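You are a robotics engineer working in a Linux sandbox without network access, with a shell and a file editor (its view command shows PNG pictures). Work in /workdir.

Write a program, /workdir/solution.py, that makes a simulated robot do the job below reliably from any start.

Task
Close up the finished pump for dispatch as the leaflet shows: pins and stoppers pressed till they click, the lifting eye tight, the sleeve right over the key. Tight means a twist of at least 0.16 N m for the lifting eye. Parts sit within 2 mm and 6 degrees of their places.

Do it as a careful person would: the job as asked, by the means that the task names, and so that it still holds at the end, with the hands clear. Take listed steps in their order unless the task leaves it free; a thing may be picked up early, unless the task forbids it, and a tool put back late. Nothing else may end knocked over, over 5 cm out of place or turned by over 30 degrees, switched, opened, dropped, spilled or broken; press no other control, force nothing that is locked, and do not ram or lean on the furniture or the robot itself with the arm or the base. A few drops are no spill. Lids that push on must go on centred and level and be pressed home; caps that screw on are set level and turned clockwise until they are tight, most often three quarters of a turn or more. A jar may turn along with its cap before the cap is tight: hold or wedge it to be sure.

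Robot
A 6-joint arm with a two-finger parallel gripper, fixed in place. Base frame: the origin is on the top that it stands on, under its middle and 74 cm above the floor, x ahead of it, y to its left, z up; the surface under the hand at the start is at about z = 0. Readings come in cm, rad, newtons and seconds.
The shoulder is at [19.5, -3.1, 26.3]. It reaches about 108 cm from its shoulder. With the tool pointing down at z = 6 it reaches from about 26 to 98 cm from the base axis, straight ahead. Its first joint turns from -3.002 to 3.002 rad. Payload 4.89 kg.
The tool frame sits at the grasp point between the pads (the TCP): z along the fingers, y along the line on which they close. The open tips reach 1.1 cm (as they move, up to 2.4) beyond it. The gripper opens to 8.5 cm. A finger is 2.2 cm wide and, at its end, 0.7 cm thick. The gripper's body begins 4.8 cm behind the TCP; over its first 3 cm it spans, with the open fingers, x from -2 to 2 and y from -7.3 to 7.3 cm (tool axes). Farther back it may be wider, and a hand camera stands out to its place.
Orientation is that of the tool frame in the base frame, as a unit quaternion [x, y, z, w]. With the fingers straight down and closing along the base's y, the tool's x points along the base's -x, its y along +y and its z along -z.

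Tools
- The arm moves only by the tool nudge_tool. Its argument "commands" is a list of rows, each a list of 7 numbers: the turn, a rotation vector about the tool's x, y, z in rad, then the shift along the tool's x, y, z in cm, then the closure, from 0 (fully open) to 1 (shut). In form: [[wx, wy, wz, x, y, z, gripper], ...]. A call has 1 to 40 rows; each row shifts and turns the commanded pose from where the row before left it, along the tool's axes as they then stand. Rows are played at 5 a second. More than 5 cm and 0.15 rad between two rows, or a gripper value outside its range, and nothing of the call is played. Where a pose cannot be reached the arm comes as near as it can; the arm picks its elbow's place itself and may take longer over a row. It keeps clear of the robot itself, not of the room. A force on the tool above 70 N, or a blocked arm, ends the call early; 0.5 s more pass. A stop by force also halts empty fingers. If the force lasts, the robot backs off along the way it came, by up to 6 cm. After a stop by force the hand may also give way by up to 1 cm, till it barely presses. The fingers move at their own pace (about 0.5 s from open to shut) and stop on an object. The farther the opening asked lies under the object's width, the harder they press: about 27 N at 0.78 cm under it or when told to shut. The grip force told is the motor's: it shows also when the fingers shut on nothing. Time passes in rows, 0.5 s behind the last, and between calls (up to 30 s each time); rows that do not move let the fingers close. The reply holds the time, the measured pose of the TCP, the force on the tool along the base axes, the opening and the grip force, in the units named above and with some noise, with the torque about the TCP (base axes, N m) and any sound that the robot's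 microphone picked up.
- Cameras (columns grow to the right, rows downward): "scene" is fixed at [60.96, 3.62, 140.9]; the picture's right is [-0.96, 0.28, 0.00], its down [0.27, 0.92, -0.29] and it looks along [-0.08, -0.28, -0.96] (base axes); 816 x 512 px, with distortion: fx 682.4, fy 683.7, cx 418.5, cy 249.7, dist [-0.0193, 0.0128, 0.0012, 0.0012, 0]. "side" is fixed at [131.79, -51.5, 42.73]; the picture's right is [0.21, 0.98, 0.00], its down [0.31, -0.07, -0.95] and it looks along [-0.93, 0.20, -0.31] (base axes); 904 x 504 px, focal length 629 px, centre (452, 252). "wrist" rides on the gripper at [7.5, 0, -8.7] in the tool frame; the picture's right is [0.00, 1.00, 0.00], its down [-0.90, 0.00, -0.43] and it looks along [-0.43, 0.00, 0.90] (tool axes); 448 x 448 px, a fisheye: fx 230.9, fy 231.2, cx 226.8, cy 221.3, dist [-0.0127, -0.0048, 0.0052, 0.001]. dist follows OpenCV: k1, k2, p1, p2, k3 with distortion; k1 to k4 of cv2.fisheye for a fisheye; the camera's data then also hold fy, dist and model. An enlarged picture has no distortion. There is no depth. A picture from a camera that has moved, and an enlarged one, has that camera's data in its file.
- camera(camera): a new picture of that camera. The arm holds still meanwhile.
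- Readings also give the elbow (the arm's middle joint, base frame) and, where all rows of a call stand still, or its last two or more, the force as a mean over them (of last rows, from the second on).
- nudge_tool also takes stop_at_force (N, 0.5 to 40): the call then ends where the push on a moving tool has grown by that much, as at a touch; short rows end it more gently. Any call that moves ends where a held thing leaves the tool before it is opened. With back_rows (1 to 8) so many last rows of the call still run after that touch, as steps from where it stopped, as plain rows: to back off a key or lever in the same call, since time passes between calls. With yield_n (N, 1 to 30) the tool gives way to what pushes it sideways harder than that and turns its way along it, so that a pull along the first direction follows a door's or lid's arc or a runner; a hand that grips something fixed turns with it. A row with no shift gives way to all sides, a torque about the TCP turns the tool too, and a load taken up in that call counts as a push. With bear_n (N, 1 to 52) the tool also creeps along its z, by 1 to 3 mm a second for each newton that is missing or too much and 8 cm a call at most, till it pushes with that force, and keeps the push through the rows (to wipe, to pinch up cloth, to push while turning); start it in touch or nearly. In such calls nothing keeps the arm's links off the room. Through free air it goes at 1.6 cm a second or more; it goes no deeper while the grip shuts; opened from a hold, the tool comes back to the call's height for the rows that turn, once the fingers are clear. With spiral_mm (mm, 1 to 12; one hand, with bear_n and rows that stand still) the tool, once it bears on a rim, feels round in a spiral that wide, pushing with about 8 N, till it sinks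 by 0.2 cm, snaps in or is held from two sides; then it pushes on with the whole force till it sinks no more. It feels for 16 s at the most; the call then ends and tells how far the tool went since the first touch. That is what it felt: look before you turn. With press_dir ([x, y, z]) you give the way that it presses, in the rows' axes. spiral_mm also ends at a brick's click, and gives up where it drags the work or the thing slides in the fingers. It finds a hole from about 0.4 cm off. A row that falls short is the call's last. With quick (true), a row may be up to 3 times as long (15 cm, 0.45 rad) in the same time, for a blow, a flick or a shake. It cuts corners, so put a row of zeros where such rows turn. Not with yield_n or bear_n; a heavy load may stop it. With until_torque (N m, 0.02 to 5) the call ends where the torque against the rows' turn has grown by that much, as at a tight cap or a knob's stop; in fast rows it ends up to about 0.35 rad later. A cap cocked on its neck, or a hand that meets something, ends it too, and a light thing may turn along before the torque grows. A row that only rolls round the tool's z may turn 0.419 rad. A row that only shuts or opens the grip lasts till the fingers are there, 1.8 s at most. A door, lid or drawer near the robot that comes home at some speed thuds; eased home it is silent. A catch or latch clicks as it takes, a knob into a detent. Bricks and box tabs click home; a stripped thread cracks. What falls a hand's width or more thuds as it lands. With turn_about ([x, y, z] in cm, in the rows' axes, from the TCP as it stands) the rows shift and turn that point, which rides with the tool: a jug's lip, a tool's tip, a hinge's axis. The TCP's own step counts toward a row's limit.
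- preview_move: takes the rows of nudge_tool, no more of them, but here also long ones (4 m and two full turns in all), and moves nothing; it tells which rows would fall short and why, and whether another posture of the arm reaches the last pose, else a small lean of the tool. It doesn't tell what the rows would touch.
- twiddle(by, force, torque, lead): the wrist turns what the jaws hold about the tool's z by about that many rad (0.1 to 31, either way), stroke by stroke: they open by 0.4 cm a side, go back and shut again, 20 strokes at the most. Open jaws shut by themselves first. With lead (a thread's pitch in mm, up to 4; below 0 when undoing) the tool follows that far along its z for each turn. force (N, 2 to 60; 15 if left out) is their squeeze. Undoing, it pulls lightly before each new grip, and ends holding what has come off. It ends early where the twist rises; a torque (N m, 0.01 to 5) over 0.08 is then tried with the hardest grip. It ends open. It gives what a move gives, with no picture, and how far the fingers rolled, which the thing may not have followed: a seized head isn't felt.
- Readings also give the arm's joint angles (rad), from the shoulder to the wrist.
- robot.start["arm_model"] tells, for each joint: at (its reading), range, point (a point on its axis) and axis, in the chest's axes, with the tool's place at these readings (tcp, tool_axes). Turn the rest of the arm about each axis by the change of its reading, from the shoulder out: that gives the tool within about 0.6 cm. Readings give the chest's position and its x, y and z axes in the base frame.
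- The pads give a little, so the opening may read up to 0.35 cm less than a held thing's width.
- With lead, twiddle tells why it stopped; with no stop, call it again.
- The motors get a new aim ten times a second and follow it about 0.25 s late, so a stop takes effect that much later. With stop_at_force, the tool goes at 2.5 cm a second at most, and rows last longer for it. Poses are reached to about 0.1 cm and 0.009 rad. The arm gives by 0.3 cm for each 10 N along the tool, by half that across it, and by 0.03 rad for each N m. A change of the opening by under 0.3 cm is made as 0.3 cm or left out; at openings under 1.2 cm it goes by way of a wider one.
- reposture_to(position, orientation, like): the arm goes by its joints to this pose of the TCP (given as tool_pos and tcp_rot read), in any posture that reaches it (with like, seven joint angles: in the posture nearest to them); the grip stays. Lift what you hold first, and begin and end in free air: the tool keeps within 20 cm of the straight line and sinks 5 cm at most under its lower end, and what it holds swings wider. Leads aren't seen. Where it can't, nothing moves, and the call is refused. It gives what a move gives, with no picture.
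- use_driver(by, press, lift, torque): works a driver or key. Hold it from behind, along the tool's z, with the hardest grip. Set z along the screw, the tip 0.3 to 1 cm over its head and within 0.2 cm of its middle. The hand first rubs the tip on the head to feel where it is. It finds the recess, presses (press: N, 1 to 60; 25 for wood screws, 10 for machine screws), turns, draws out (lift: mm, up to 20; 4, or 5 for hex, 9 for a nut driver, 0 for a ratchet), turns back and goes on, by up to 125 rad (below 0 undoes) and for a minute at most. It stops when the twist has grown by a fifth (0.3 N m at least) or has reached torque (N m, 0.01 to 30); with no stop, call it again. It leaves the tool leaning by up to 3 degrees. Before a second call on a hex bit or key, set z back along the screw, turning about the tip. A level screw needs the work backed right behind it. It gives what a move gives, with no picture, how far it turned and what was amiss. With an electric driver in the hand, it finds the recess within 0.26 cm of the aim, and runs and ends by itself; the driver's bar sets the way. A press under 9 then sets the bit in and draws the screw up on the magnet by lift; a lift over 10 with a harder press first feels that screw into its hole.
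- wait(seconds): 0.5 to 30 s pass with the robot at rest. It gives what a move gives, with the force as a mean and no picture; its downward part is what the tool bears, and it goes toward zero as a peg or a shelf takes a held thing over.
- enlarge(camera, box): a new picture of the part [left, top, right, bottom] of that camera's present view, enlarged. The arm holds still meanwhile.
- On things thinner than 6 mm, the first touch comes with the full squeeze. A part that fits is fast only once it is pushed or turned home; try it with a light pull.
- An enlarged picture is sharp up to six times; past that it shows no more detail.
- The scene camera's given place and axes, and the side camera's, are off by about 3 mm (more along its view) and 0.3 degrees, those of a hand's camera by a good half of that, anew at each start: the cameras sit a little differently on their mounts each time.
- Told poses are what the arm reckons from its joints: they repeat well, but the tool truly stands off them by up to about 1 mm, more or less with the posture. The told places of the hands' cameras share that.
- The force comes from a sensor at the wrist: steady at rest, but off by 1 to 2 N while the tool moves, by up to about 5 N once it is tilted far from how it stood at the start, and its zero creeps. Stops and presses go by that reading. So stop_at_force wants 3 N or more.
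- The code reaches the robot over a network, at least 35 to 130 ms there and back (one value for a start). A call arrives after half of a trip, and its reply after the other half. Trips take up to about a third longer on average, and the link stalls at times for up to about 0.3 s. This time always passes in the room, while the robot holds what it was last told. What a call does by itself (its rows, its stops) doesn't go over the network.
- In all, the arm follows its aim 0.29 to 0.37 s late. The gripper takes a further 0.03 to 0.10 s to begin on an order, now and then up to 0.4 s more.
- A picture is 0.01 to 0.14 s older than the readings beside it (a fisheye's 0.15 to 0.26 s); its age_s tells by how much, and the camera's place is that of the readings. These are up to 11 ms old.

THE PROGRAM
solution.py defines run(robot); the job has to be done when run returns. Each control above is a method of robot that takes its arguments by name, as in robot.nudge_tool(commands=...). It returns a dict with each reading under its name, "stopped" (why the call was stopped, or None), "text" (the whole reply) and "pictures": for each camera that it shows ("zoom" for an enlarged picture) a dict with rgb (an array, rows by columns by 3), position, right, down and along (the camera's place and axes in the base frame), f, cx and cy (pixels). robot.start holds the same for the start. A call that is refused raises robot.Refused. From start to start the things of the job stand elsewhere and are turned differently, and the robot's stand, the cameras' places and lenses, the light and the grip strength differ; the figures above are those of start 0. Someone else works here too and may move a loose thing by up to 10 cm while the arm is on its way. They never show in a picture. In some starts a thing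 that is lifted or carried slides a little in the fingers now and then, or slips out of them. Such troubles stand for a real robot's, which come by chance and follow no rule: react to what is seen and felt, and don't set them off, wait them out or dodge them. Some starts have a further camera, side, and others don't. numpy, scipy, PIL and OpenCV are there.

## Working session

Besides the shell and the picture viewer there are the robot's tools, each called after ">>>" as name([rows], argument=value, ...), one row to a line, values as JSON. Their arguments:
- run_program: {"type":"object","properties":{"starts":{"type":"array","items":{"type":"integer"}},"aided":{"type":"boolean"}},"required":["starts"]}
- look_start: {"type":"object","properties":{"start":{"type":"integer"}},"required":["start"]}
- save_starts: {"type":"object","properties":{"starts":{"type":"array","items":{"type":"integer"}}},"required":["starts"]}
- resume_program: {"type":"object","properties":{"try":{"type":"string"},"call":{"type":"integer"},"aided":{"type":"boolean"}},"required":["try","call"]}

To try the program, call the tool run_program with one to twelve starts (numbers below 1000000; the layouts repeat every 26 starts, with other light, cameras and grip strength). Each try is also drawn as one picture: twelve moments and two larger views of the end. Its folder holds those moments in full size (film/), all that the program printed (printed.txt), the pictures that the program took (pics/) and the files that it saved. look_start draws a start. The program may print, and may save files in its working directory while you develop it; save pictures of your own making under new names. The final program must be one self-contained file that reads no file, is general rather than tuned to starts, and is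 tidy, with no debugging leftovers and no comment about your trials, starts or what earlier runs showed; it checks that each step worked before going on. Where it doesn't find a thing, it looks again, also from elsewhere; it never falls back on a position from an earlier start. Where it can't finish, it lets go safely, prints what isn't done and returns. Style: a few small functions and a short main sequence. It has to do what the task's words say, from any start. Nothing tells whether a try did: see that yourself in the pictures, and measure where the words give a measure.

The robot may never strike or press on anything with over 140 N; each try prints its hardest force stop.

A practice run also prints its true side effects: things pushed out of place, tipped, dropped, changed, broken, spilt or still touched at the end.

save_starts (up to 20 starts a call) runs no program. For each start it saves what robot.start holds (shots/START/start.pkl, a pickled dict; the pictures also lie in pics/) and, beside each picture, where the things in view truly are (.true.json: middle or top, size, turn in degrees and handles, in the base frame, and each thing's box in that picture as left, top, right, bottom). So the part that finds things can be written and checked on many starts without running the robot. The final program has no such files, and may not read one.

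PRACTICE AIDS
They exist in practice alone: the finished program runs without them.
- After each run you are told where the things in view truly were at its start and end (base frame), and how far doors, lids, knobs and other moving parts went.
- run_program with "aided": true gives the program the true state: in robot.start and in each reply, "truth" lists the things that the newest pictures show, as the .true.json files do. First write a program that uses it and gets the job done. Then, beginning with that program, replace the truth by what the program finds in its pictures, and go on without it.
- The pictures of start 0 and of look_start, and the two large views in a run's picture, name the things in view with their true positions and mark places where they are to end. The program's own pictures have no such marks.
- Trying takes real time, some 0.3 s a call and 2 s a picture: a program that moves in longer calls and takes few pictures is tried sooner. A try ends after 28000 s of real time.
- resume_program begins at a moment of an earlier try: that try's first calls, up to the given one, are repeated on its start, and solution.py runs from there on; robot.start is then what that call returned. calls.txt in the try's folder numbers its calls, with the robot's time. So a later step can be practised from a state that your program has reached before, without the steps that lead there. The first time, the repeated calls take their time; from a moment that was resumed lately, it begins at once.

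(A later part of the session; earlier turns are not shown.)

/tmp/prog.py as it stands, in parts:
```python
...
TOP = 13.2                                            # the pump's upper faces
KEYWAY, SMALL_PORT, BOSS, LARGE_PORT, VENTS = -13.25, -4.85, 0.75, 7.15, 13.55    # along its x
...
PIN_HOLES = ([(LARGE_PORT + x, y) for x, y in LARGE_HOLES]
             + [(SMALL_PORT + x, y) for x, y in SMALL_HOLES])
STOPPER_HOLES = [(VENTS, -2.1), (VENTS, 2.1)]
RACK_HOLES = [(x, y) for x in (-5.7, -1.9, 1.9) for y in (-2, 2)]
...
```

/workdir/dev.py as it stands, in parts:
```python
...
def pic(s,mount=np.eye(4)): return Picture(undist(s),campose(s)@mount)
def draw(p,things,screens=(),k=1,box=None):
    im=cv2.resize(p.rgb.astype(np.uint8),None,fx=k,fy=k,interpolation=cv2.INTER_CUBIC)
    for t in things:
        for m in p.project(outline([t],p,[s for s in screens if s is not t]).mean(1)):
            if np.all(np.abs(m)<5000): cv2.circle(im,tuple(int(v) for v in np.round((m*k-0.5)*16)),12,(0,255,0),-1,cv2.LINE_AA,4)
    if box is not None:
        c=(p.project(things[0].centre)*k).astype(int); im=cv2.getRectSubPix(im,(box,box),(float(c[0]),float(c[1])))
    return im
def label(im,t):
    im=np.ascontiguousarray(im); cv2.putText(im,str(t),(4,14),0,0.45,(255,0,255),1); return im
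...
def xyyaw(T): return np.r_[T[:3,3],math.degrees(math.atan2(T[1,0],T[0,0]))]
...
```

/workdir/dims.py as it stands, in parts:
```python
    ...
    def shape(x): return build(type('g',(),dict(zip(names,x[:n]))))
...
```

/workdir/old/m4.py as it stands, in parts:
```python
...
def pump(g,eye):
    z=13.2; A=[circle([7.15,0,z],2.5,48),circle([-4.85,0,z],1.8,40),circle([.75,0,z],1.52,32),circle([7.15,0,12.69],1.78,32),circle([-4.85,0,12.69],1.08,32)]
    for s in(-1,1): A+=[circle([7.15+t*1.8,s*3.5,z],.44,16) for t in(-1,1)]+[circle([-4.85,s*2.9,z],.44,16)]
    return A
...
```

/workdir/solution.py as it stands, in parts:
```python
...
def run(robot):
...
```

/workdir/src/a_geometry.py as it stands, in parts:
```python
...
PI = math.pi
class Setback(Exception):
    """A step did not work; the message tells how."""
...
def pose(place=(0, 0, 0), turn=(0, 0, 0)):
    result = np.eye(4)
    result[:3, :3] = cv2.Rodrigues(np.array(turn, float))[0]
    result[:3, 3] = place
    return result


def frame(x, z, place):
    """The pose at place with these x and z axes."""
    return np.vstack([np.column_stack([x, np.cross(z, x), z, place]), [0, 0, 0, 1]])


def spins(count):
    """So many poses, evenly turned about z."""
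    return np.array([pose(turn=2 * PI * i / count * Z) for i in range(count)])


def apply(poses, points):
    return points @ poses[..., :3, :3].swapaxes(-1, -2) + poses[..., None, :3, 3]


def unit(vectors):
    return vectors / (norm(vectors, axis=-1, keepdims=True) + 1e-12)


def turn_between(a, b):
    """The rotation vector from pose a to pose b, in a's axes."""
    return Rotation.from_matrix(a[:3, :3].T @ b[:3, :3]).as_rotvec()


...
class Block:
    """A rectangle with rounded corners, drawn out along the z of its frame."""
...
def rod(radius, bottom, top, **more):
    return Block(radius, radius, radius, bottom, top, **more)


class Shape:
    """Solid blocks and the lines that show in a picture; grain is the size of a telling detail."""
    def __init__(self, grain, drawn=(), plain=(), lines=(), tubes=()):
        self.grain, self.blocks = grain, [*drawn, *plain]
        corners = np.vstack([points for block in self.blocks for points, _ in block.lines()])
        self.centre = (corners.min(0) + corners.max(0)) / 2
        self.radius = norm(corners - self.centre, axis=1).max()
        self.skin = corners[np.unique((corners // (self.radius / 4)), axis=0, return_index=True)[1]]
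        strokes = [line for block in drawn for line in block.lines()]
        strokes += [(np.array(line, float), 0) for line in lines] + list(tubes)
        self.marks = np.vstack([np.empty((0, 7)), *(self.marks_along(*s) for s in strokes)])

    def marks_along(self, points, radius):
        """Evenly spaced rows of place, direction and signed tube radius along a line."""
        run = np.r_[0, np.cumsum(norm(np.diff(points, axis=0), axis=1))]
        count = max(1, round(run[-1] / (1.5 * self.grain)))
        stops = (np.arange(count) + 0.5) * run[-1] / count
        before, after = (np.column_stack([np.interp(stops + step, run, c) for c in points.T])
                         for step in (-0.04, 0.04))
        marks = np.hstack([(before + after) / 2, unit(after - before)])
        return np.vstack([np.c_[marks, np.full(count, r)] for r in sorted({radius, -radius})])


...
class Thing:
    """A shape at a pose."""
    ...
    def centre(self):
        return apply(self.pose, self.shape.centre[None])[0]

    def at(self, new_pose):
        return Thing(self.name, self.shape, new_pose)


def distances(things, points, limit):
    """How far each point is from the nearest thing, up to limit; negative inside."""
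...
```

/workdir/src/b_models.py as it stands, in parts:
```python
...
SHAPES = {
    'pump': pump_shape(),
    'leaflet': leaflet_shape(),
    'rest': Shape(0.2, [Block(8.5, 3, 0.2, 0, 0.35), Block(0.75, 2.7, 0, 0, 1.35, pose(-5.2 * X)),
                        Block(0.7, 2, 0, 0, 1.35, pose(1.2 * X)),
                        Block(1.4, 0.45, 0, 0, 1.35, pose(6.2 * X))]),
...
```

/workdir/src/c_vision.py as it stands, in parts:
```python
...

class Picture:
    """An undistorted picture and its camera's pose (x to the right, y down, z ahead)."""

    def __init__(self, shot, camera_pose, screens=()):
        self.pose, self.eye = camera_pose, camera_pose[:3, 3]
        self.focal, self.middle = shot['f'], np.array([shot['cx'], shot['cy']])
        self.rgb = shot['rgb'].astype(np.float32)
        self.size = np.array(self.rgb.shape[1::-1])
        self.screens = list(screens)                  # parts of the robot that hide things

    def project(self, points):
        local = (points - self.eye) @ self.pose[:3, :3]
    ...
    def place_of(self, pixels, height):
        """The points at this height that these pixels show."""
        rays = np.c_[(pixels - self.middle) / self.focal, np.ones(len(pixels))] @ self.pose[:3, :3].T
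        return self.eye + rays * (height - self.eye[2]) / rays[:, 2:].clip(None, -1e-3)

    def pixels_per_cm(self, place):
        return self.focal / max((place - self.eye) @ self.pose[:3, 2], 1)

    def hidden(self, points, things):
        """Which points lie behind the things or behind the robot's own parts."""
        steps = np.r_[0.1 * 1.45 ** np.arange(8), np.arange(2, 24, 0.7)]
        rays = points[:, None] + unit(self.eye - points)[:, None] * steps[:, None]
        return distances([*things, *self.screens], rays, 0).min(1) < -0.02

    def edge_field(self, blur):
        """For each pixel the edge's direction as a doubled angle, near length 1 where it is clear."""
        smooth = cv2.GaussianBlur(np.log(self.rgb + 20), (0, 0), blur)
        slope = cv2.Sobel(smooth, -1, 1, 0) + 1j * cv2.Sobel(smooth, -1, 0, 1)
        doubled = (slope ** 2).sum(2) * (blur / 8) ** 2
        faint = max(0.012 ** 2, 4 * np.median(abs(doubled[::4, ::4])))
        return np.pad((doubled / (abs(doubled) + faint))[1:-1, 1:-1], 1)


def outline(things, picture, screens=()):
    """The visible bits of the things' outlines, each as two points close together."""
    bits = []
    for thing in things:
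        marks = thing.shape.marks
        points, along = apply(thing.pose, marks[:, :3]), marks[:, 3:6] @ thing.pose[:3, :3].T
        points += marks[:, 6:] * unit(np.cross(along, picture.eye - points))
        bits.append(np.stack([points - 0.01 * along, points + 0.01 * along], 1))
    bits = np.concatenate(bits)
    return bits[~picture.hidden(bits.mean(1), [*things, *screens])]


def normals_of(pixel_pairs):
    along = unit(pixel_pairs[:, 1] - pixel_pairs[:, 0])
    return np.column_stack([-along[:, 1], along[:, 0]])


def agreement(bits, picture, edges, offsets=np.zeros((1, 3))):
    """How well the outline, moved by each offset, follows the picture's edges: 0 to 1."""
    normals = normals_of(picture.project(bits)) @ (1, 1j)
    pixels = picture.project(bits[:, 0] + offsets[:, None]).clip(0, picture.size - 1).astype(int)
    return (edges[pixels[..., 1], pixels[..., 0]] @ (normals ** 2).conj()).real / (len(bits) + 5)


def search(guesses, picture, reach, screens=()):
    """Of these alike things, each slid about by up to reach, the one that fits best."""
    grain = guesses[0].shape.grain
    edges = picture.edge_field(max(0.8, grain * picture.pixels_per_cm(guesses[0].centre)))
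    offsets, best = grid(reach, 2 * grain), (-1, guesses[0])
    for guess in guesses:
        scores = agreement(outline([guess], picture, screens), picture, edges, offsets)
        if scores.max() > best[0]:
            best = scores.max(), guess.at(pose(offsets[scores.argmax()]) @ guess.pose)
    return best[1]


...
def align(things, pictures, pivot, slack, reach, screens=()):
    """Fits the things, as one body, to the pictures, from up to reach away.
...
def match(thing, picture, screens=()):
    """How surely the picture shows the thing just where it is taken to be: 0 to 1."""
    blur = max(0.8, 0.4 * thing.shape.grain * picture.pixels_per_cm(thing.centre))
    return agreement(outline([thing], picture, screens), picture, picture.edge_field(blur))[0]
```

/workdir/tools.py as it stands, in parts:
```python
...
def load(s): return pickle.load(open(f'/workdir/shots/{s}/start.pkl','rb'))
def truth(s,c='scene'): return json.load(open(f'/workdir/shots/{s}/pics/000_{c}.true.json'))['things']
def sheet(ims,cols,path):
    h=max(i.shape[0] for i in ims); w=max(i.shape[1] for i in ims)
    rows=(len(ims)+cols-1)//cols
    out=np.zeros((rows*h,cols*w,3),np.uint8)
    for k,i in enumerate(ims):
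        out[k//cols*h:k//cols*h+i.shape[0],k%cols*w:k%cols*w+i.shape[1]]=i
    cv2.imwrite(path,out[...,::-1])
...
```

View /workdir/v/a.png

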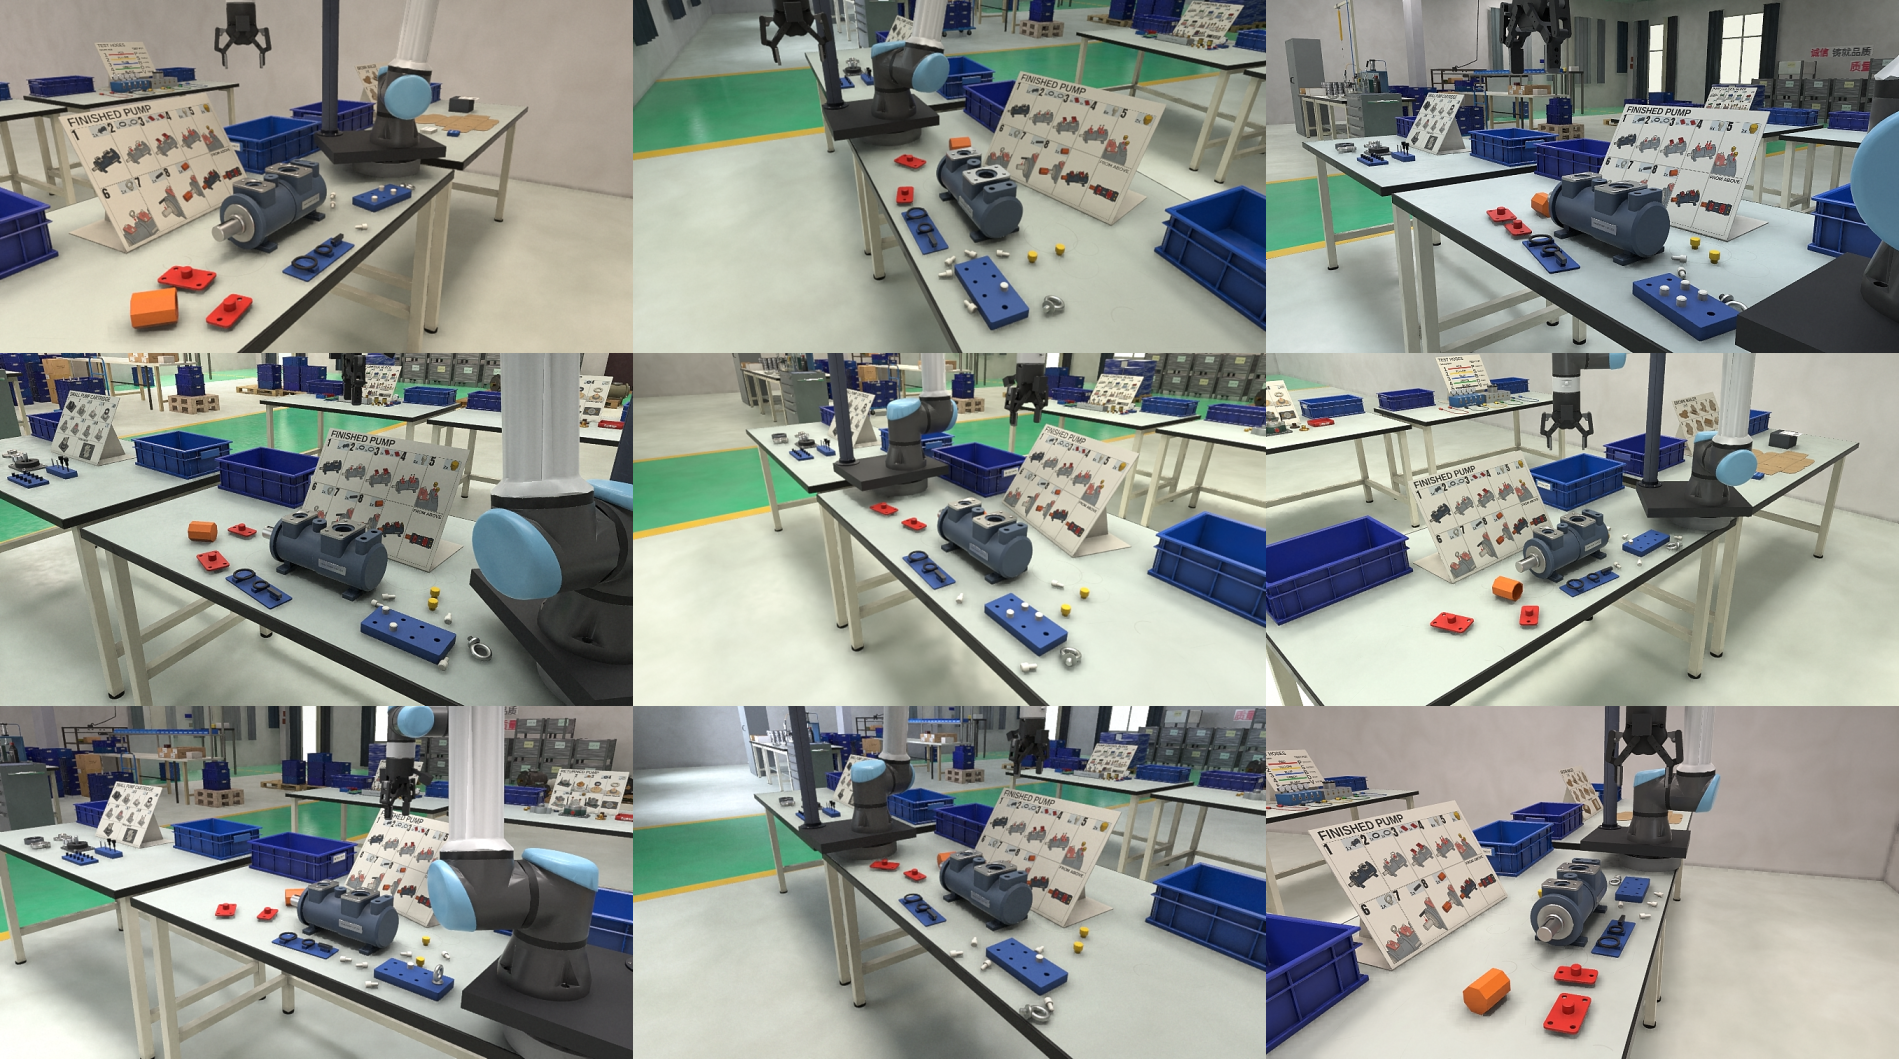

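```bash
cd /workdir
python3 - <<'E'
s=open('src/c_vision.py').read()
s=s.replace("""        self.screens = list(screens)                  # parts of the robot that hide things
""","""        self.screens = list(screens)                  # parts of the robot that hide things
        self.fields = {}
""")
a=s.index("    def edge_field"); b=s.index("def normals_of")
s=s[:a]+'''    def edge_field(self, blur):
        """For each pixel the edge's direction as a doubled angle, near length 1 where it is clear."""
        blur = 0.8 * 1.2 ** max(0, round(math.log(blur / 0.8, 1.2)))
        if blur not in self.fields:
            smooth = cv2.GaussianBlur(np.log(self.rgb + 20), (0, 0), blur)
            slope = cv2.Sobel(smooth, -1, 1, 0) + 1j * cv2.Sobel(smooth, -1, 0, 1)
            doubled = (slope ** 2).sum(2) * (blur / 8) ** 2
            faint = max(0.012 ** 2, 4 * np.median(abs(doubled[::4, ::4])))
            self.fields[blur] = np.pad((doubled / (abs(doubled) + faint))[1:-1, 1:-1], 1)
        return self.fields[blur]


def outline(things, picture, screens=(), most=1000):
    """The visible bits of the things' outlines, each as two points close together."""
    bits = []
    for thing in things:
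        marks = thing.shape.marks[::1 + len(thing.shape.marks) // most]
        points, along = apply(thing.pose, marks[:, :3]), marks[:, 3:6] @ thing.pose[:3, :3].T
        points += marks[:, 6:] * unit(np.cross(along, picture.eye - points))
        bits.append(np.stack([points - 0.01 * along, points + 0.01 * along], 1))
    bits = np.concatenate(bits)
    return bits[~picture.hidden(bits.mean(1), [*things, *screens])]


'''+s[b:]
s=s.replace("picture.edge_field(max(0.8, grain * picture.pixels_per_cm(guesses[0].centre)))","picture.edge_field(grain * picture.pixels_per_cm(guesses[0].centre))")
s=s.replace("agreement(outline([guess], picture, screens), picture, edges, offsets)","agreement(outline([guess], picture, screens, 200), picture, edges, offsets)")
s=s.replace("blur = max(0.8, 0.4 * thing.shape.grain * picture.pixels_per_cm(thing.centre))","blur = 0.4 * thing.shape.grain * picture.pixels_per_cm(thing.centre)")
s+='''

# ---------------------------------------------------------------- where to try an outline

def colours(picture):
    """Each pixel's tint (red to the right, blue up) and brightness, against the bench's grey."""
    logs = np.log(cv2.blur(picture.rgb, (3, 3)) + 10)
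    red, green, blue = np.moveaxis(logs - np.percentile(logs[::4, ::4], 70, axis=(0, 1)), 2, 0)
    return red - green + 1j * (blue - green), green


def tinted(hue, spread):
    def cue(picture, blur):
        tint = colours(picture)[0]
        return (abs(tint) > 0.3) & (abs(np.angle(tint * np.exp(-1j * hue))) < spread)
    return cue


RED, ORANGE, YELLOW, BLUE = tinted(0, 0.35), tinted(-0.72, 0.3), tinted(-1.4, 0.35), tinted(2, 0.5)


def detailed(picture, blur):
    """Where edges of several directions lie close together."""
    edges = picture.edge_field(blur)
    total, x, y = (cv2.GaussianBlur(part.astype(np.float32), (0, 0), 4 * blur)
                   for part in (abs(edges), edges.real, edges.imag))
    return 2 * (total - np.hypot(x, y))


def spots(picture, shape, cue, height):
    """Places where the cue suggests a thing of this shape's size, the likeliest first."""
    scale = picture.pixels_per_cm(picture.place_of(picture.size[None] / 2, height)[0])
    shrink = max(1, shape.radius * scale / 10)
    signs = cue(picture, max(1, 0.6 * shape.grain * scale)).astype(np.float32)
    signs = cv2.resize(signs, None, fx=1 / shrink, fy=1 / shrink, interpolation=cv2.INTER_AREA)
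    signs = cv2.GaussianBlur(signs, (0, 0), 4)
    rows, columns = np.nonzero((signs == cv2.dilate(signs, np.ones((7, 7)))) & (signs > 0.2))
    order = np.argsort(-signs[rows, columns])
    return picture.place_of((np.c_[columns, rows][order] + 0.5) * shrink, height)
'''
open('src/c_vision.py','w').write(s)
s=open('src/a_geometry.py').read()
s=s.replace("count = max(1, round(run[-1] / (1.5 * self.grain)))","count = max(1, round(run[-1] / min(0.35, 1.5 * self.grain)))")
open('src/a_geometry.py','w').write(s)
s=open('src/b_models.py').read()
s=s.replace("        0.25,\n","        0.35,\n")
open('src/b_models.py','w').write(s)
E
cat > t6.py <<'E'
from dev import *
ims=[]; out={}
for s in range(26):
    p=pic(load(s)['pictures']['scene']); res=[]; t0=time.time(); line=''
    for n,reach in(('pump',7),('leaflet',10)):
        sh=SHAPES[n]; S=spots(p,sh,detailed,13); C=[]
        for sp in S[:4]:
            t=search([thing(n,pose(sp*[1,1,0])@r) for r in spins(90)],p,reach)
            m,_=align([t],[p],pose(t.centre),[1,1,.3,0,0,.05],1.0); t=t.at(m@t.pose); C.append((match(t,p),t,norm((t.centre-sp)[:2])))
        b=max(C,key=lambda c:c[0]); res.append(b[1]); line+=f' {n} {len(S)} {np.array([c[0] for c in C]).round(2)} d{b[2]:.1f}'
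    out[s]=[t.pose for t in res]
    print(s,line,xyyaw(res[0].pose).round(1),xyyaw(inv(res[0].pose)@res[1].pose).round(1),round(time.time()-t0,1))
    ims.append(label(cv2.resize(draw(p,res),None,fx=.6,fy=.6,interpolation=cv2.INTER_AREA),s))
pickle.dump(out,open('fix.pkl','wb'))
sheet(ims[:12],4,'v/a.png')
E
export OPENBLAS_NUM_THREADS=1; python3 t6.py
```

```text
0  pump 7 [0.11 0.29 0.82 0.19] d4.5 leaflet 5 [0.14 0.17 0.   0.34] d9.0 [ 42.3 -42.8   0.4 135.2] [ 34.9 -18.4  -0.4 169. ] 3.9
1  pump 6 [0.14 0.8  0.14 0.14] d4.9 leaflet 4 [0.55 0.26 0.23 0.11] d8.4 [55.6  6.1 -0.6  0. ] [-2.3 29.   0.3 18.9] 4.6
2  pump 6 [0.13 0.74 0.18 0.22] d2.3 leaflet 5 [0.52 0.29 0.12 0.  ] d5.5 [ 10.   59.6   0.1 -89.9] [-3.  26.8 -0.2  4.8] 4.4
3  pump 9 [0.1  0.85 0.07 0.14] d0.5 leaflet 5 [0.1  0.21 0.24 0.32] d10.2 [60.5  5.7 -0.3 -0.2] [-45.9 -13.8   0.2 -29.4] 4.7
4  pump 6 [0.1  0.85 0.07 0.14] d4.1 leaflet 3 [0.   0.21 0.  ] d9.9 [ 41.7 -43.1  -0.4 135.2] [ 46.2 -26.4   0.2 105.6] 4.1
5  pump 6 [0.1  0.17 0.88 0.22] d2.7 leaflet 2 [0.6 0. ] d4.8 [55.3 -4.3  0.2 -0. ] [ -1.7  36.9   0.7 -15.7] 3.5
6  pump 9 [0.11 0.12 0.18 0.87] d3.5 leaflet 2 [0.67 0.  ] d9.8 [60.  -9.   0.  -0.6] [-1.4 36.1  0.7  1.3] 3.4
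7  pump 6 [0.1  0.88 0.08 0.07] d3.0 leaflet 3 [0.53 0.24 0.  ] d8.5 [55.2 -4.6 -0.3  0.3] [-5.1 33.  -0.1  4. ] 4.2
8  pump 8 [0.14 0.76 0.12 0.13] d5.3 leaflet 5 [0.64 0.22 0.05 0.  ] d2.8 [ 49.7 -34.8  -0.1 -45.2] [ 0.9 36.4  0.3  7.8] 4.3
9  pump 7 [0.07 0.73 0.09 0.15] d1.3 leaflet 5 [0.41 0.   0.32 0.28] d9.9 [59.9 -9.  -0.1 -0.2] [ -9.5  36.9   0.6 -15.6] 4.4
10  pump 5 [0.13 0.15 0.2  0.24] d5.8 leaflet 1 [0.35] d8.4 [ 92.3  29.6  -0.  -70.9] [   4.4  -53.1    0.  -124.3] 2.9
11  pump 6 [0.09 0.76 0.08 0.11] d3.7 leaflet 3 [0.39 0.14 0.14] d7.6 [ 35.5 -49.7   0.  135.1] [-7.1 23.7 -0.4  5.2] 3.9
12  pump 6 [0.18 0.75 0.16 0.18] d3.3 leaflet 4 [0.23 0.25 0.23 0.22] d8.4 [ 60.3 -10.1  -0.4 179.7] [  6.3   4.4   0.4 129.3] 4.4
13  pump 7 [0.11 0.78 0.17 0.16] d0.8 leaflet 4 [0.36 0.18 0.46 0.08] d9.2 [ 49.2 -35.    0.8 -44.8] [  52.7   23.2   -0.7 -165.4] 4.4
14  pump 6 [0.13 0.87 0.22 0.21] d5.1 leaflet 4 [0.65 0.18 0.21 0.37] d9.1 [60.2 -9.7 -0.6  0.2] [-3.5 26.8  1.4 -6.5] 3.9
15  pump 13 [0.1  0.85 0.12 0.15] d0.8 leaflet 8 [0.32 0.15 0.27 0.73] d10.0 [59.7 -8.9 -0.2  0.2] [70.7 28.6  0.1 90.4] 3.8
16  pump 7 [0.22 0.1  0.86 0.17] d2.4 leaflet 4 [0.45 0.37 0.2  0.07] d6.9 [60.4  6.1 -0.2  0.1] [ 1.6 18.8  0.3 -0.9] 4.0
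17  pump 7 [0.17 0.84 0.17 0.24] d4.2 leaflet 3 [0.26 0.16 0.  ] d5.6 [ 46.1 -38.6  -0.3 -44.8] [ -5.8  23.8   0.2 160.5] 3.6
18  pump 8 [0.13 0.73 0.11 0.16] d3.0 leaflet 4 [0.   0.12 0.   0.2 ] d4.7 [59.8 -9.7 -0.4  0.1] [-22.6 -24.6   0.3 -93.1] 4.5
19  pump 7 [0.11 0.14 0.81 0.13] d3.5 leaflet 5 [0.42 0.3  0.25 0.17] d8.9 [60.1 -9.7  0.1  0.1] [-5.7 33.3 -0.1  2.5] 4.5
20  pump 6 [0.14 0.76 0.2  0.17] d6.8 leaflet 4 [0.17 0.53 0.13 0.  ] d7.4 [ 59.6 -10.4   0.5 179.9] [-5.9 33.4 -0.4 -4.8] 4.7
21  pump 7 [0.11 0.76 0.14 0.15] d3.9 leaflet 3 [0. 0. 0.] d9.6 [ 41.8 -42.9   0.  134.8] [ 16.1  32.5  -0.  129.2] 3.7
22  pump 11 [0.03 0.15 0.87 0.25] d5.3 leaflet 6 [0.08 0.64 0.25 0.13] d10.0 [60.2 -9.7 -0.5  0. ] [-4.3 33.2  0.5 -9.7] 4.0
23  pump 8 [0.14 0.77 0.06 0.14] d4.7 leaflet 6 [0.36 0.15 0.39 0.15] d9.0 [59.9 10.5 -0.3  0.1] [-63.8 -30.3   0.3 -14.1] 4.6
24  pump 8 [0.06 0.85 0.14 0.17] d2.2 leaflet 3 [0.4  0.   0.21] d8.3 [31.4 39.4  0.  44.7] [-5.1 30.  -0.3  6.5] 4.1
25  pump 6 [0.08 0.76 0.2  0.17] d4.4 leaflet 5 [0.13 0.18 0.15 0.2 ] d6.2 [35.2 49.7 -0.2 45. ] [-48.3   3.3   0.2 -49.4] 4.9
```

```bash
cd /workdir && python3 - <<'E'
s=open('src/c_vision.py').read()
s=s.replace("""            doubled = (slope ** 2).sum(2) * (blur / 8) ** 2
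""","""            doubled = blurred((slope ** 2).sum(2), 0.6 * blur) * (blur / 8) ** 2
""")
s=s.replace("""class Picture:""","""def blurred(numbers, blur):
    real, imag = (cv2.GaussianBlur(np.float32(p), (0, 0), blur) for p in (numbers.real, numbers.imag))
    return real + 1j * imag


class Picture:""",1)
s=s.replace("""    total, x, y = (cv2.GaussianBlur(part.astype(np.float32), (0, 0), 4 * blur)
                   for part in (abs(edges), edges.real, edges.imag))
    return 2 * (total - np.hypot(x, y))
""","""    return 2 * (cv2.GaussianBlur(abs(edges), (0, 0), 4 * blur) - abs(blurred(edges, 4 * blur)))
""")
open('src/c_vision.py','w').write(s)
s=open('src/a_geometry.py').read()
s=s.replace("""        self.skin = corners[np.unique((corners // (self.radius / 4)), axis=0, return_index=True)[1]]
""","""        self.corners = corners
        self.skin = corners[np.unique(corners // (self.radius / 3), axis=0, return_index=True)[1]]
""")
open('src/a_geometry.py','w').write(s)
E
cat > src/d_body.py <<'E'


# ---------------------------------------------------------------- the robot's body

SHOULDER = np.array([6.0, 0.0, 26.3])
UPPER_ARM, FOREARM, SIDESTEP, WRIST, HAND = 42.5, 39.2, 13.4, 10.0, 24.2
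JOINT_RANGE = np.array([[-2.9, -1.6, 0.16, -1.1, 0.35, -3.0], [2.9, 1.9, 2.8, 4.7, 2.79, 3.0]])
HAND_CAMERA = frame(Y, unit(np.array([-0.43, 0, 0.903])), (7.5, 0, -8.7))
STAND = Thing('stand', Shape(1, plain=[Block(13.75, 17, 0, 6.5, 10, pose((0.75, -4.5, 0))),
                                       rod(11, 0, 10), rod(2.5, 10, 120, at=pose((-10, -16.5, 0)))]),
              pose())


def links(angles):
    """For rows of joint angles: tool poses, the arm's left, and its elbow, knuckle and wrist."""
    q = angles.T[:, :, None]
    out = np.cos(q[0]) * X + np.sin(q[0]) * Y
    left = np.cross(Z, out)

    def lean(angle):
        return np.sin(angle) * out + np.cos(angle) * Z

    elbow = SHOULDER + UPPER_ARM * lean(q[1])
    knuckle = elbow + FOREARM * lean(q[1] + q[2])
    pitch = q[1] + q[2] - q[3]
    ahead = lean(pitch + PI / 2)
    wrist = knuckle + SIDESTEP * left + WRIST * ahead
    z = np.cos(q[4]) * left - np.sin(q[4]) * lean(pitch)
    x = -np.cos(q[5]) * ahead - np.sin(q[5]) * np.cross(z, ahead)
    tool = np.tile(np.eye(4), (len(z), 1, 1))
    tool[:, :3] = np.stack([x, np.cross(z, x), z, wrist + HAND * z], 2)
    return tool, left, elbow, knuckle, wrist


@np.errstate(invalid='ignore')
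def joints(tool):
    """Joint angles for tool poses, in the posture with the elbow up; NaN where out of reach."""
    tool = np.reshape(tool, (-1, 4, 4))
    x, z = tool[:, :3, 0], tool[:, :3, 2]
    wrist = tool[:, :3, 3] - HAND * z - SHOULDER
    base = np.arctan2(wrist[:, 1], wrist[:, 0]) - np.arcsin(SIDESTEP / norm(wrist[:, :2], axis=1))
    out = np.outer(np.cos(base), X) + np.outer(np.sin(base), Y)
    pitch = np.arctan2(-(z * out).sum(1), -z[:, 2])
    ahead = np.cos(pitch)[:, None] * out - np.outer(np.sin(pitch), Z)
    knuckle = wrist - WRIST * ahead
    far, high = (knuckle * out).sum(1), knuckle[:, 2]
    elbow = np.arccos((far ** 2 + high ** 2 - UPPER_ARM ** 2 - FOREARM ** 2) / (2 * UPPER_ARM * FOREARM))
    shoulder = np.arctan2(far, high) - np.angle(UPPER_ARM + FOREARM * np.exp(1j * elbow))
    sway = np.arccos((z * np.cross(Z, out)).sum(1))
    roll = np.arctan2(-(x * np.cross(z, ahead)).sum(1), -(x * ahead).sum(1))
    return np.column_stack([base, shoulder, elbow, shoulder + elbow - pitch, sway, roll])


def tip_reach(opening):
    """How far the fingertips reach beyond the tool point."""
    return 1.1 + 5.71 * (math.sqrt(1 - (opening / 11.42 - 0.1028) ** 2) - 0.7668)


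def hand_balls(opening, held=None):
    """Balls (x, y, z, radius) that cover the hand, and what it holds, in the tool's frame."""
    tip, shut, inner = tip_reach(max(opening - 1, 0)), 1 - opening / 8.5, opening / 2
    knuckle = np.array([6.2 - 0.7 * shut ** 2, 2.35 * shut - 8.75])
    finger = [(x, inner + y, tip - back, 0) for x in (-1.1, -0.37, 0.37, 1.1)
              for y, back in ((0, 0), (0.7, 0), (1.35, 0.4), (0, 1), (1.35, 1.3), (0, 2), (1.35, 2.3))]
    finger += [(x, *yz, 1.0) for x in (-0.6, 0.6)
               for yz in np.linspace((inner + 2.5, tip - 5.1), knuckle, 4)]
    finger += [(x, *yz, 0.9) for x in (-1.2, 1.2)
               for yz in np.linspace((inner + 0.8, tip - 4.4), (1.5, -7.7), 3)]
    finger += [(0, 2, -6.8, 2.2), (-4.2, 0.5, -8.6, 1.9), (-4.2, 0.5, -11, 1.9)]
    body = [(8.2, 0, -9.5, 2.4), (5.5, 0, -11, 2), *((0, 0, -back, 4.4) for back in range(11, 29, 3))]
    load = [(*point, 0.2) for point in apply(held.pose, held.shape.skin)] if held else []
    return np.array([*finger, *(np.array(finger) * (1, -1, 1, 1)), *body, *load])


def fingers(tool, opening):
    """The two fingers as a thing that hides what is behind it."""
    tip = tip_reach(opening)
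    blocks = [Block(half_x, thick, 0, tip - 6, tip - back, pose(side * (opening / 2 + thick) * Y))
              for half_x, thick, back in ((1.2, 0.7, -0.05), (2, 1.6, 3.5)) for side in (-1, 1)]
    return Thing('fingers', Shape(1, plain=blocks), tool)


def rod_distances(points, start, end):
    """From points (pose, ball, 3) to one line for each pose."""
    way, offsets = (end - start)[:, None], points - np.reshape(start, (-1, 1, 3))
    share = ((offsets * way).sum(2) / (way ** 2).sum(2)).clip(0, 1)
    return norm(offsets - share[..., None] * way, axis=2)


def gaps(angles, hand, things):
    """For each row of joint angles, each ball's gap to the things, to the bench and to the arm."""
    tool, left, elbow, knuckle, wrist = links(angles)
    bend, side = knuckle + SIDESTEP * left, 13.8 * left
    outer = np.concatenate([np.linspace(knuckle - left, bend + left, 5, axis=1),
                            np.linspace(bend, wrist, 3, axis=1)[:, 1:]], 1)
    inner = np.concatenate([np.linspace(elbow, knuckle, 9, axis=1)[:, :-1],
                            np.linspace(elbow, SHOULDER + 0 * side, 7, axis=1)[:, :-2] + side[:, None]], 1)
    balls = np.concatenate([apply(tool, hand[:, :3]), outer, inner], 1)
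    radii = np.r_[hand[:, 3], [5] * 7, [6] * 13]
    bulky = np.flatnonzero(radii[:-13] > 0.5)
    to_arm = [rod_distances(balls[:, bulky], start, end) - radius for start, end, radius in (
        (SHOULDER - 16 * Z, SHOULDER + 0 * side, 9), (SHOULDER, SHOULDER + 1.09 * side, 9),
        (SHOULDER + side, elbow + side, 7.5))]
    to_forearm = rod_distances(balls[:, bulky], elbow, knuckle) - 6 + 99 * (bulky >= len(hand))
    return (distances(things, balls, 8) - radii, balls[..., 2] - radii,
            np.min([*to_arm, to_forearm], 0) - radii[bulky])


def crowding(tools, hand, things):
    """For each tool pose, how awkward it is for the arm; infinite where it can't be taken."""
    angles = joints(tools)
    spare = np.minimum(angles - JOINT_RANGE[0], JOINT_RANGE[1] - angles)
    fit = np.flatnonzero((spare > 0).all(1))
    cost = np.full(len(angles), np.inf)
    if len(fit):
        to_things, to_bench, to_arm = gaps(angles[fit], hand, things)
        clear = (to_things.min(1) > 0) & (to_bench.min(1) > 0) & (to_arm.min(1) > 0)
        weights = np.r_[0.15 + hand[:, 3].clip(0, 1), np.ones(to_things.shape[1] - len(hand))]
        cost[fit] = np.where(clear, 0, np.inf) + (
            np.exp(-to_things.clip(0) / 0.35) @ weights + np.exp(-to_bench.clip(0) / 0.35) @ weights
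            + 3 * np.exp(-to_arm.min(1).clip(0) / 1.5) + np.exp(-spare[fit] / 0.12).sum(1))
    return cost.reshape(np.shape(tools)[:-2])


# ---------------------------------------------------------------- paths

def raised(tool, up, back=0.0):
    return pose(up * Z) @ tool @ pose(-back * Z)


def sweep(start, end):
    """Joint angles from start to end, about a row of commands apart."""
    tools = links(np.linspace(start, end, 9))[0]
    steps = [max(norm(b[:3, 3] - a[:3, 3]) / 4.4, norm(turn_between(a, b)) / 0.135)
             for a, b in zip(tools, tools[1:])]
    return np.linspace(start, end, math.ceil(8 * max(steps)) + 2)


def stopovers(start, goal):
    """Joint angles through which a path may lead: above and behind its ends, and high up."""
    ends = joints([start, goal])
    between = links(np.linspace(*ends, 5))[0]
    tools = [raised(tool, up, back) for tool in (start, goal)
             for up, back in ((4, 0), (0, 6), (9, 0), (9, 9), (16, 0), (0, 16), (28, 0))]
    tools += [raised(tool, up) for tool in between[1:4] for up in (7, 14, 24)]
    aloft = [(q[0], shoulder, 1.65 - shoulder, 1.65, PI / 2, q[5])
             for q in np.linspace(*ends, 3) for shoulder in (0.0, 0.3)]
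    angles = np.vstack([joints(tools), aloft])
    return np.vstack([ends, angles[((angles > JOINT_RANGE[0]) & (angles < JOINT_RANGE[1])).all(1)]])


def route(start, goal, hand, things):
    """Tool poses that lead from start to goal clear of everything."""
    nodes = stopovers(start, goal)
    if np.isnan(nodes).any():
        raise Setback('a place is out of reach')
    spare = np.column_stack([gap.min(1) for gap in gaps(nodes, hand, things)])
    needed = np.minimum((2, 5, 2), spare[:2].min(0) - 0.15)
    nodes = nodes[(spare > needed).all(1)]
    lengths = 0.1 + norm((nodes[:, None] - nodes) * (1.3, 1.5, 1, 0.6, 0.6, 0.3), axis=2)
    checked = set()
    while True:
        before, order = shortest_path(lengths, indices=0, return_predecessors=True)[1], [1]
        if before[1] < 0:
            raise Setback('there is no clear way')
        while order[0]:
            order.insert(0, before[order[0]])
        legs = list(zip(order, order[1:]))
        if checked.issuperset(legs):
            return [tool for a, b in legs for tool in links(sweep(nodes[a], nodes[b]))[0]]
        for a, b in set(legs) - checked:
            angles = np.linspace(nodes[a], nodes[b], 2 * len(sweep(nodes[a], nodes[b])))
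            if all(gap.min() > least for gap, least in zip(gaps(angles, hand, things), needed)):
                checked.add((a, b))
            else:
                lengths[a, b] = lengths[b, a] = 0
E
cat > src/e_arm.py <<'E'


# ---------------------------------------------------------------- working the robot

class Arm:
    """The robot's controls, with its last readings and the corrections for its cameras."""

    def __init__(self, robot):
        self.robot, self.closure, self.held = robot, 0.0, None      # held: a thing in the tool's frame
        self.mount_error, self.scene_error = pose(), pose()
        self.note(robot.start)

    def note(self, reply):
        self.pose = pose(reply['tool_pos'], Rotation.from_quat(reply['tcp_rot']).as_rotvec())
        self.force = np.array(reply.get('mean force', reply['ft_force']))
        self.torque, self.opening = np.array(reply['torque']), reply['gripper_width']
        self.stopped, self.text = reply.get('stopped'), reply.get('text', '')

    def send(self, rows, **options):
        commands = [[*map(float, row), self.closure] for row in rows]
        self.note(self.robot.nudge_tool(commands=commands, **options))

    def play(self, tools, step=4.6, **options):
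        """Goes through these poses, until one of the options stops it."""
        rows, here = [], self.pose
        for tool in tools:
            turn, shift = turn_between(here, tool), tool[:3, 3] - here[:3, 3]
            count = max(1, math.ceil(max(norm(turn) / 0.145, norm(shift) / step)))
            rows += [[*turn / count, *shift @ (here @ pose(turn=turn * i / count))[:3, :3] / count]
                     for i in range(count)]
            here = tool
        rows.append(np.zeros(6))
        for first in range(0, len(rows), 40):
            self.send(rows[first:first + 40], **options)
            if self.stopped or 'out of reach' in self.text:
                return

    def move(self, *tools):
        """Goes through these poses and settles at the last."""
        for _ in range(3):
            self.play(tools)
            if self.stopped or 'out of reach' in self.text:
                raise Setback(f'the arm was stopped: {self.stopped or "out of reach"}')
            tools = tools[-1:]
            if norm(tools[0][:3, 3] - self.pose[:3, 3]) < 0.03 and norm(turn_between(self.pose, tools[0])) < 0.004:
                return

    def travel(self, goal, things):
        self.move(*route(self.pose, goal, hand_balls(self.opening, self.held), things))

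    def feel(self, goal, force, step=0.5):
        """Goes straight on until the push has grown by force; returns how far it is from the goal."""
        way = unit(goal[:3, 3] - self.pose[:3, 3])
        self.play([goal], step, stop_at_force=force)
        return (goal[:3, 3] - self.pose[:3, 3]) @ way

    def grip(self, opening):
        self.closure = float(np.clip(1 - opening / 8.5, 0, 1))
        self.send([np.zeros(6)])

    def enlarge(self, camera, middle, zoom):
        size = np.array(self.robot.start['pictures'][camera]['rgb'].shape[1::-1])
        half = size / 2 / zoom
        middle = np.clip(middle, half, size - half)
        box = [*map(float, middle - half), *map(float, middle + half)]
        shot = self.robot.enlarge(camera=camera, box=box)['pictures']['zoom']
        return shot, frame(shot['right'], shot['along'], shot['position'])

    def scene_picture(self, middle=(0, 0), zoom=1):
        shot, told = self.enlarge('scene', middle, zoom)
        return Picture(shot, self.scene_error @ told)

    def hand_picture(self, place, reach):
        """A picture from the hand's camera of what lies within reach of place."""
        lens = self.robot.start['pictures']['wrist']
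        way = apply(inv(self.pose @ HAND_CAMERA), place[None])[0]
        middle = (lens['cx'], lens['cy']) + lens['f'] * unit(way[:2]) * math.acos(unit(way)[2])
        zoom = np.clip(len(lens['rgb']) / 2 / lens['f'] / math.atan(reach / norm(way)), 1.2, 6)
        shot, told = self.enlarge('wrist', middle, zoom)
        return Picture(shot, told @ self.mount_error, [fingers(self.pose, self.opening)])
E
cat > src/f_parts.py <<'E'


# ---------------------------------------------------------------- how the parts lie and are handled

@dataclass
class Hold:
    """A way to take a part: the point between the pads and the lines along which they may close."""
    height: float                 # of that point, on the part's z
    axes: list
    width: float
    bite: float                   # how far the pads reach down past that point
    squeeze: float = 0.9


@dataclass
class Kind:
    cue: callable                 # what gives it away in a picture
    rests: list                   # turns in which it can lie on the bench
    fold: int = 1                 # how often it looks the same in a turn about its z
    perches: list = ()            # (holder, place) where it may stand ready
    holds: list = ()
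    entry: float = 0.0            # how deep it goes into its seat
    rim: float = 0.0              # how high the seat's surroundings stand
    short: tuple = (0, 0)         # how far from home it may be let go: least, most


ROUND = 24
UPRIGHT, LYING, UPTURNED = 0 * Y, PI / 2 * Y, PI * Y
ALL_ROUND = list(spins(ROUND)[:, :3, 1])


def seal_kind(width, perch):
    return Kind(detailed, [UPRIGHT], ROUND, [('rest', (perch, 0, 1.4))],
                [Hold(0.25, ALL_ROUND, width, 0.25, 0.8)], 0.5, 0.5, (0.5, 0.75))


COVER = Kind(RED, [UPRIGHT], 2, [], [Hold(1.4, ALL_ROUND, 2, 0.65)], 0.8)
KINDS = {
    'rest': Kind(BLUE, [UPRIGHT]),
    'rack': Kind(BLUE, [UPRIGHT]),
    'large cover': COVER,
    'small cover': COVER,
    'sleeve': Kind(ORANGE, [LYING], 8, [], [Hold(3.15, list(spins(8)[:, :3, 1]), 5, 1.0)], 5.9),
    'stopper': Kind(YELLOW, [UPRIGHT, LYING, UPTURNED], ROUND, [],
                    [Hold(0.8, ALL_ROUND, 1.96, 0.55)], 0.8, 0, (0, 0.45)),
    'large seal': seal_kind(4.8, -5.2),
    'small seal': seal_kind(3.4, 1.2),
    'key': Kind(detailed, [UPRIGHT, PI / 2 * X], 2, [('rest', (6.2, 0, 1.4))],
                [Hold(0.7, [Y, -Y], 1, 0.2), Hold(0.7, [X, -X], 4, 0.3)], 0.45, 0.4, (0, 0.1)),
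    'eye': Kind(detailed, [math.radians(102) * Y], 2, [('rack', (5.7, 0, 2.2))],
                [Hold(3.3, [X, -X], 0.88, 1.0), Hold(2.2, [Y, -Y], 3.8, 0.6)], 1.3, 0, (1.0, 1.0)),
    'pin': Kind(detailed, [LYING], ROUND, [('rack', (*hole, 2.1)) for hole in RACK_HOLES],
                [Hold(0.7, ALL_ROUND, 1.4, 0.55), Hold(-0.2, [Z, -Z], 2.8, 0.5)], 1.6, 0, (0, 1.0)),
}


def resting(name, turn):
    """The pose of a part that lies on the bench, turned so, with its middle over the origin."""
    shape, turned = SHAPES[name], pose(turn=turn)
    middle = apply(turned, shape.centre[None])[0]
    return pose((-middle[0], -middle[1], -apply(turned, shape.corners)[:, 2].min())) @ turned


@dataclass(eq=False)
class Seat:
    """Where a part belongs, in the pump's frame, and in how many turns about z it fits there."""
    name: str
    pose: np.ndarray
    fold: int


SEATS = [
    Seat('large seal', pose((LARGE_PORT, 0, TOP - 0.5)), ROUND),
    Seat('small seal', pose((SMALL_PORT, 0, TOP - 0.5)), ROUND),
    Seat('large cover', pose((LARGE_PORT, 0, TOP)), 2),
    Seat('small cover', pose((SMALL_PORT, 0, TOP)), 2),
    *(Seat('pin', pose((*hole, TOP + 0.5)), ROUND) for hole in PIN_HOLES),
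    *(Seat('stopper', pose((*hole, TOP - 0.1)), ROUND) for hole in STOPPER_HOLES),
    Seat('eye', pose((BOSS, 0, TOP)), ROUND),
    Seat('key', pose((KEYWAY, 0, 7.25)), 2),
    Seat('sleeve', pose((-9.95, 0, 6.2), -PI / 2 * Y), 8),
]
E
cat > t7.py <<'E'
from dev import *
ims=[]; F=pickle.load(open('fix.pkl','rb')); F[10][0]=pose((55,.5,0))
for s in range(26):
    p=pic(load(s)['pictures']['scene']); t0=time.time(); pump=thing('pump',F[s][0]); C=[]
    for side in spins(2):
        G=[thing('leaflet',pump.pose@side@pose((x,y,0),a*Z)) for x in (-12,-4,4,12) for y in (18,26,34,42) for a in np.arange(-.48,.49,.06)]
        t=search(G,p,5.5); m,_=align([t],[p],pose(t.centre),[1,1,.3,0,0,.05],.7); t=t.at(m@t.pose); C.append((match(t,p),t))
    b=max(C,key=lambda c:c[0]); F[s][1]=b[1].pose
    print(s,np.array([c[0] for c in C]).round(2),xyyaw(inv(pump.pose)@b[1].pose).round(1),round(time.time()-t0,1),[(np.round(b[1].pose[:2,3]-t['centre'][:2],1)) for t in truth(s) if t['name']=='leaflet'])
pickle.dump(F,open('fix.pkl','wb'))
E
export OPENBLAS_NUM_THREADS=1; python3 t7.py
```

```text
0 [0.69 0.23] [-2.5 29.3  0.7  3.3] 1.8 [array([0.1, 0.1])]
1 [0.49 0.26] [-2.3 27.8 -0.8 20.7] 1.8 []
2 [0.55 0.28] [-3.  26.6 -0.3  5.2] 1.8 []
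3 [0.49 0.17] [ 3.1 32.4 -0.6 21. ] 1.8 []
4 [0.55 0.24] [ 0.5 24.5 -0.4 -0.8] 1.8 [array([0.8, 0.7])]
5 [0.71 0.23] [  6.   34.8   0.6 -15.7] 1.6 []
6 [0.71 0.26] [-1.  36.2  0.6  1.2] 1.7 [array([0.6, 0.6])]
7 [0.77 0.21] [-5.5 34.2  0.4  3.3] 1.9 []
8 [0.54 0.21] [ 1.4 34.9 -0.2  8.3] 1.9 []
9 [0.46 0.18] [ -2.1  33.   -0.  -13.6] 1.8 [array([-0.3, -1.2])]
10 [0.71 0.25] [-1.9 23.7  0.6 -9.1] 1.8 []
11 [0.3  0.24] [-7.3 22.5  0.4  2.5] 1.9 []
12 [0.47 0.23] [ -1.   32.9  -0.2 -20.7] 1.7 [array([1. , 2.7])]
13 [0.4  0.26] [ 2.8 26.8 -0.2 -3.9] 1.6 []
14 [0.48 0.15] [-4.  27.6  0.6 -3.1] 1.6 [array([-0.1,  0.6])]
15 [0.66 0.2 ] [ 4.3 32.5  0.5 19.3] 1.6 []
16 [0.55 0.2 ] [ 1.5 18.6  0.  -0.3] 1.6 [array([ 0.4, -0.3])]
17 [0.53 0.28] [ -1.2  27.8   1.4 -19.4] 1.7 []
18 [0.55 0.29] [ 6.8 33.  -0.7  0.6] 1.7 []
19 [0.49 0.23] [-5.8 32.5  0.2  4.5] 1.6 [array([ 0.1, -2.4])]
20 [0.58 0.15] [-5.9 33.4 -0.2 -4.8] 1.7 []
21 [0.44 0.24] [ 0.8 28.5 -0.   1.7] 1.7 []
22 [0.73 0.17] [-4.4 32.8  1.2 -9.1] 1.9 []
23 [0.35 0.14] [-6.7 19.8 -0.3 -8.8] 1.7 []
24 [0.54 0.3 ] [-5.3 31.4  0.1  6.6] 1.8 [array([0. , 0.5])]
25 [0.56 0.19] [-2.9 32.2 -0.7  9.5] 1.9 []
```

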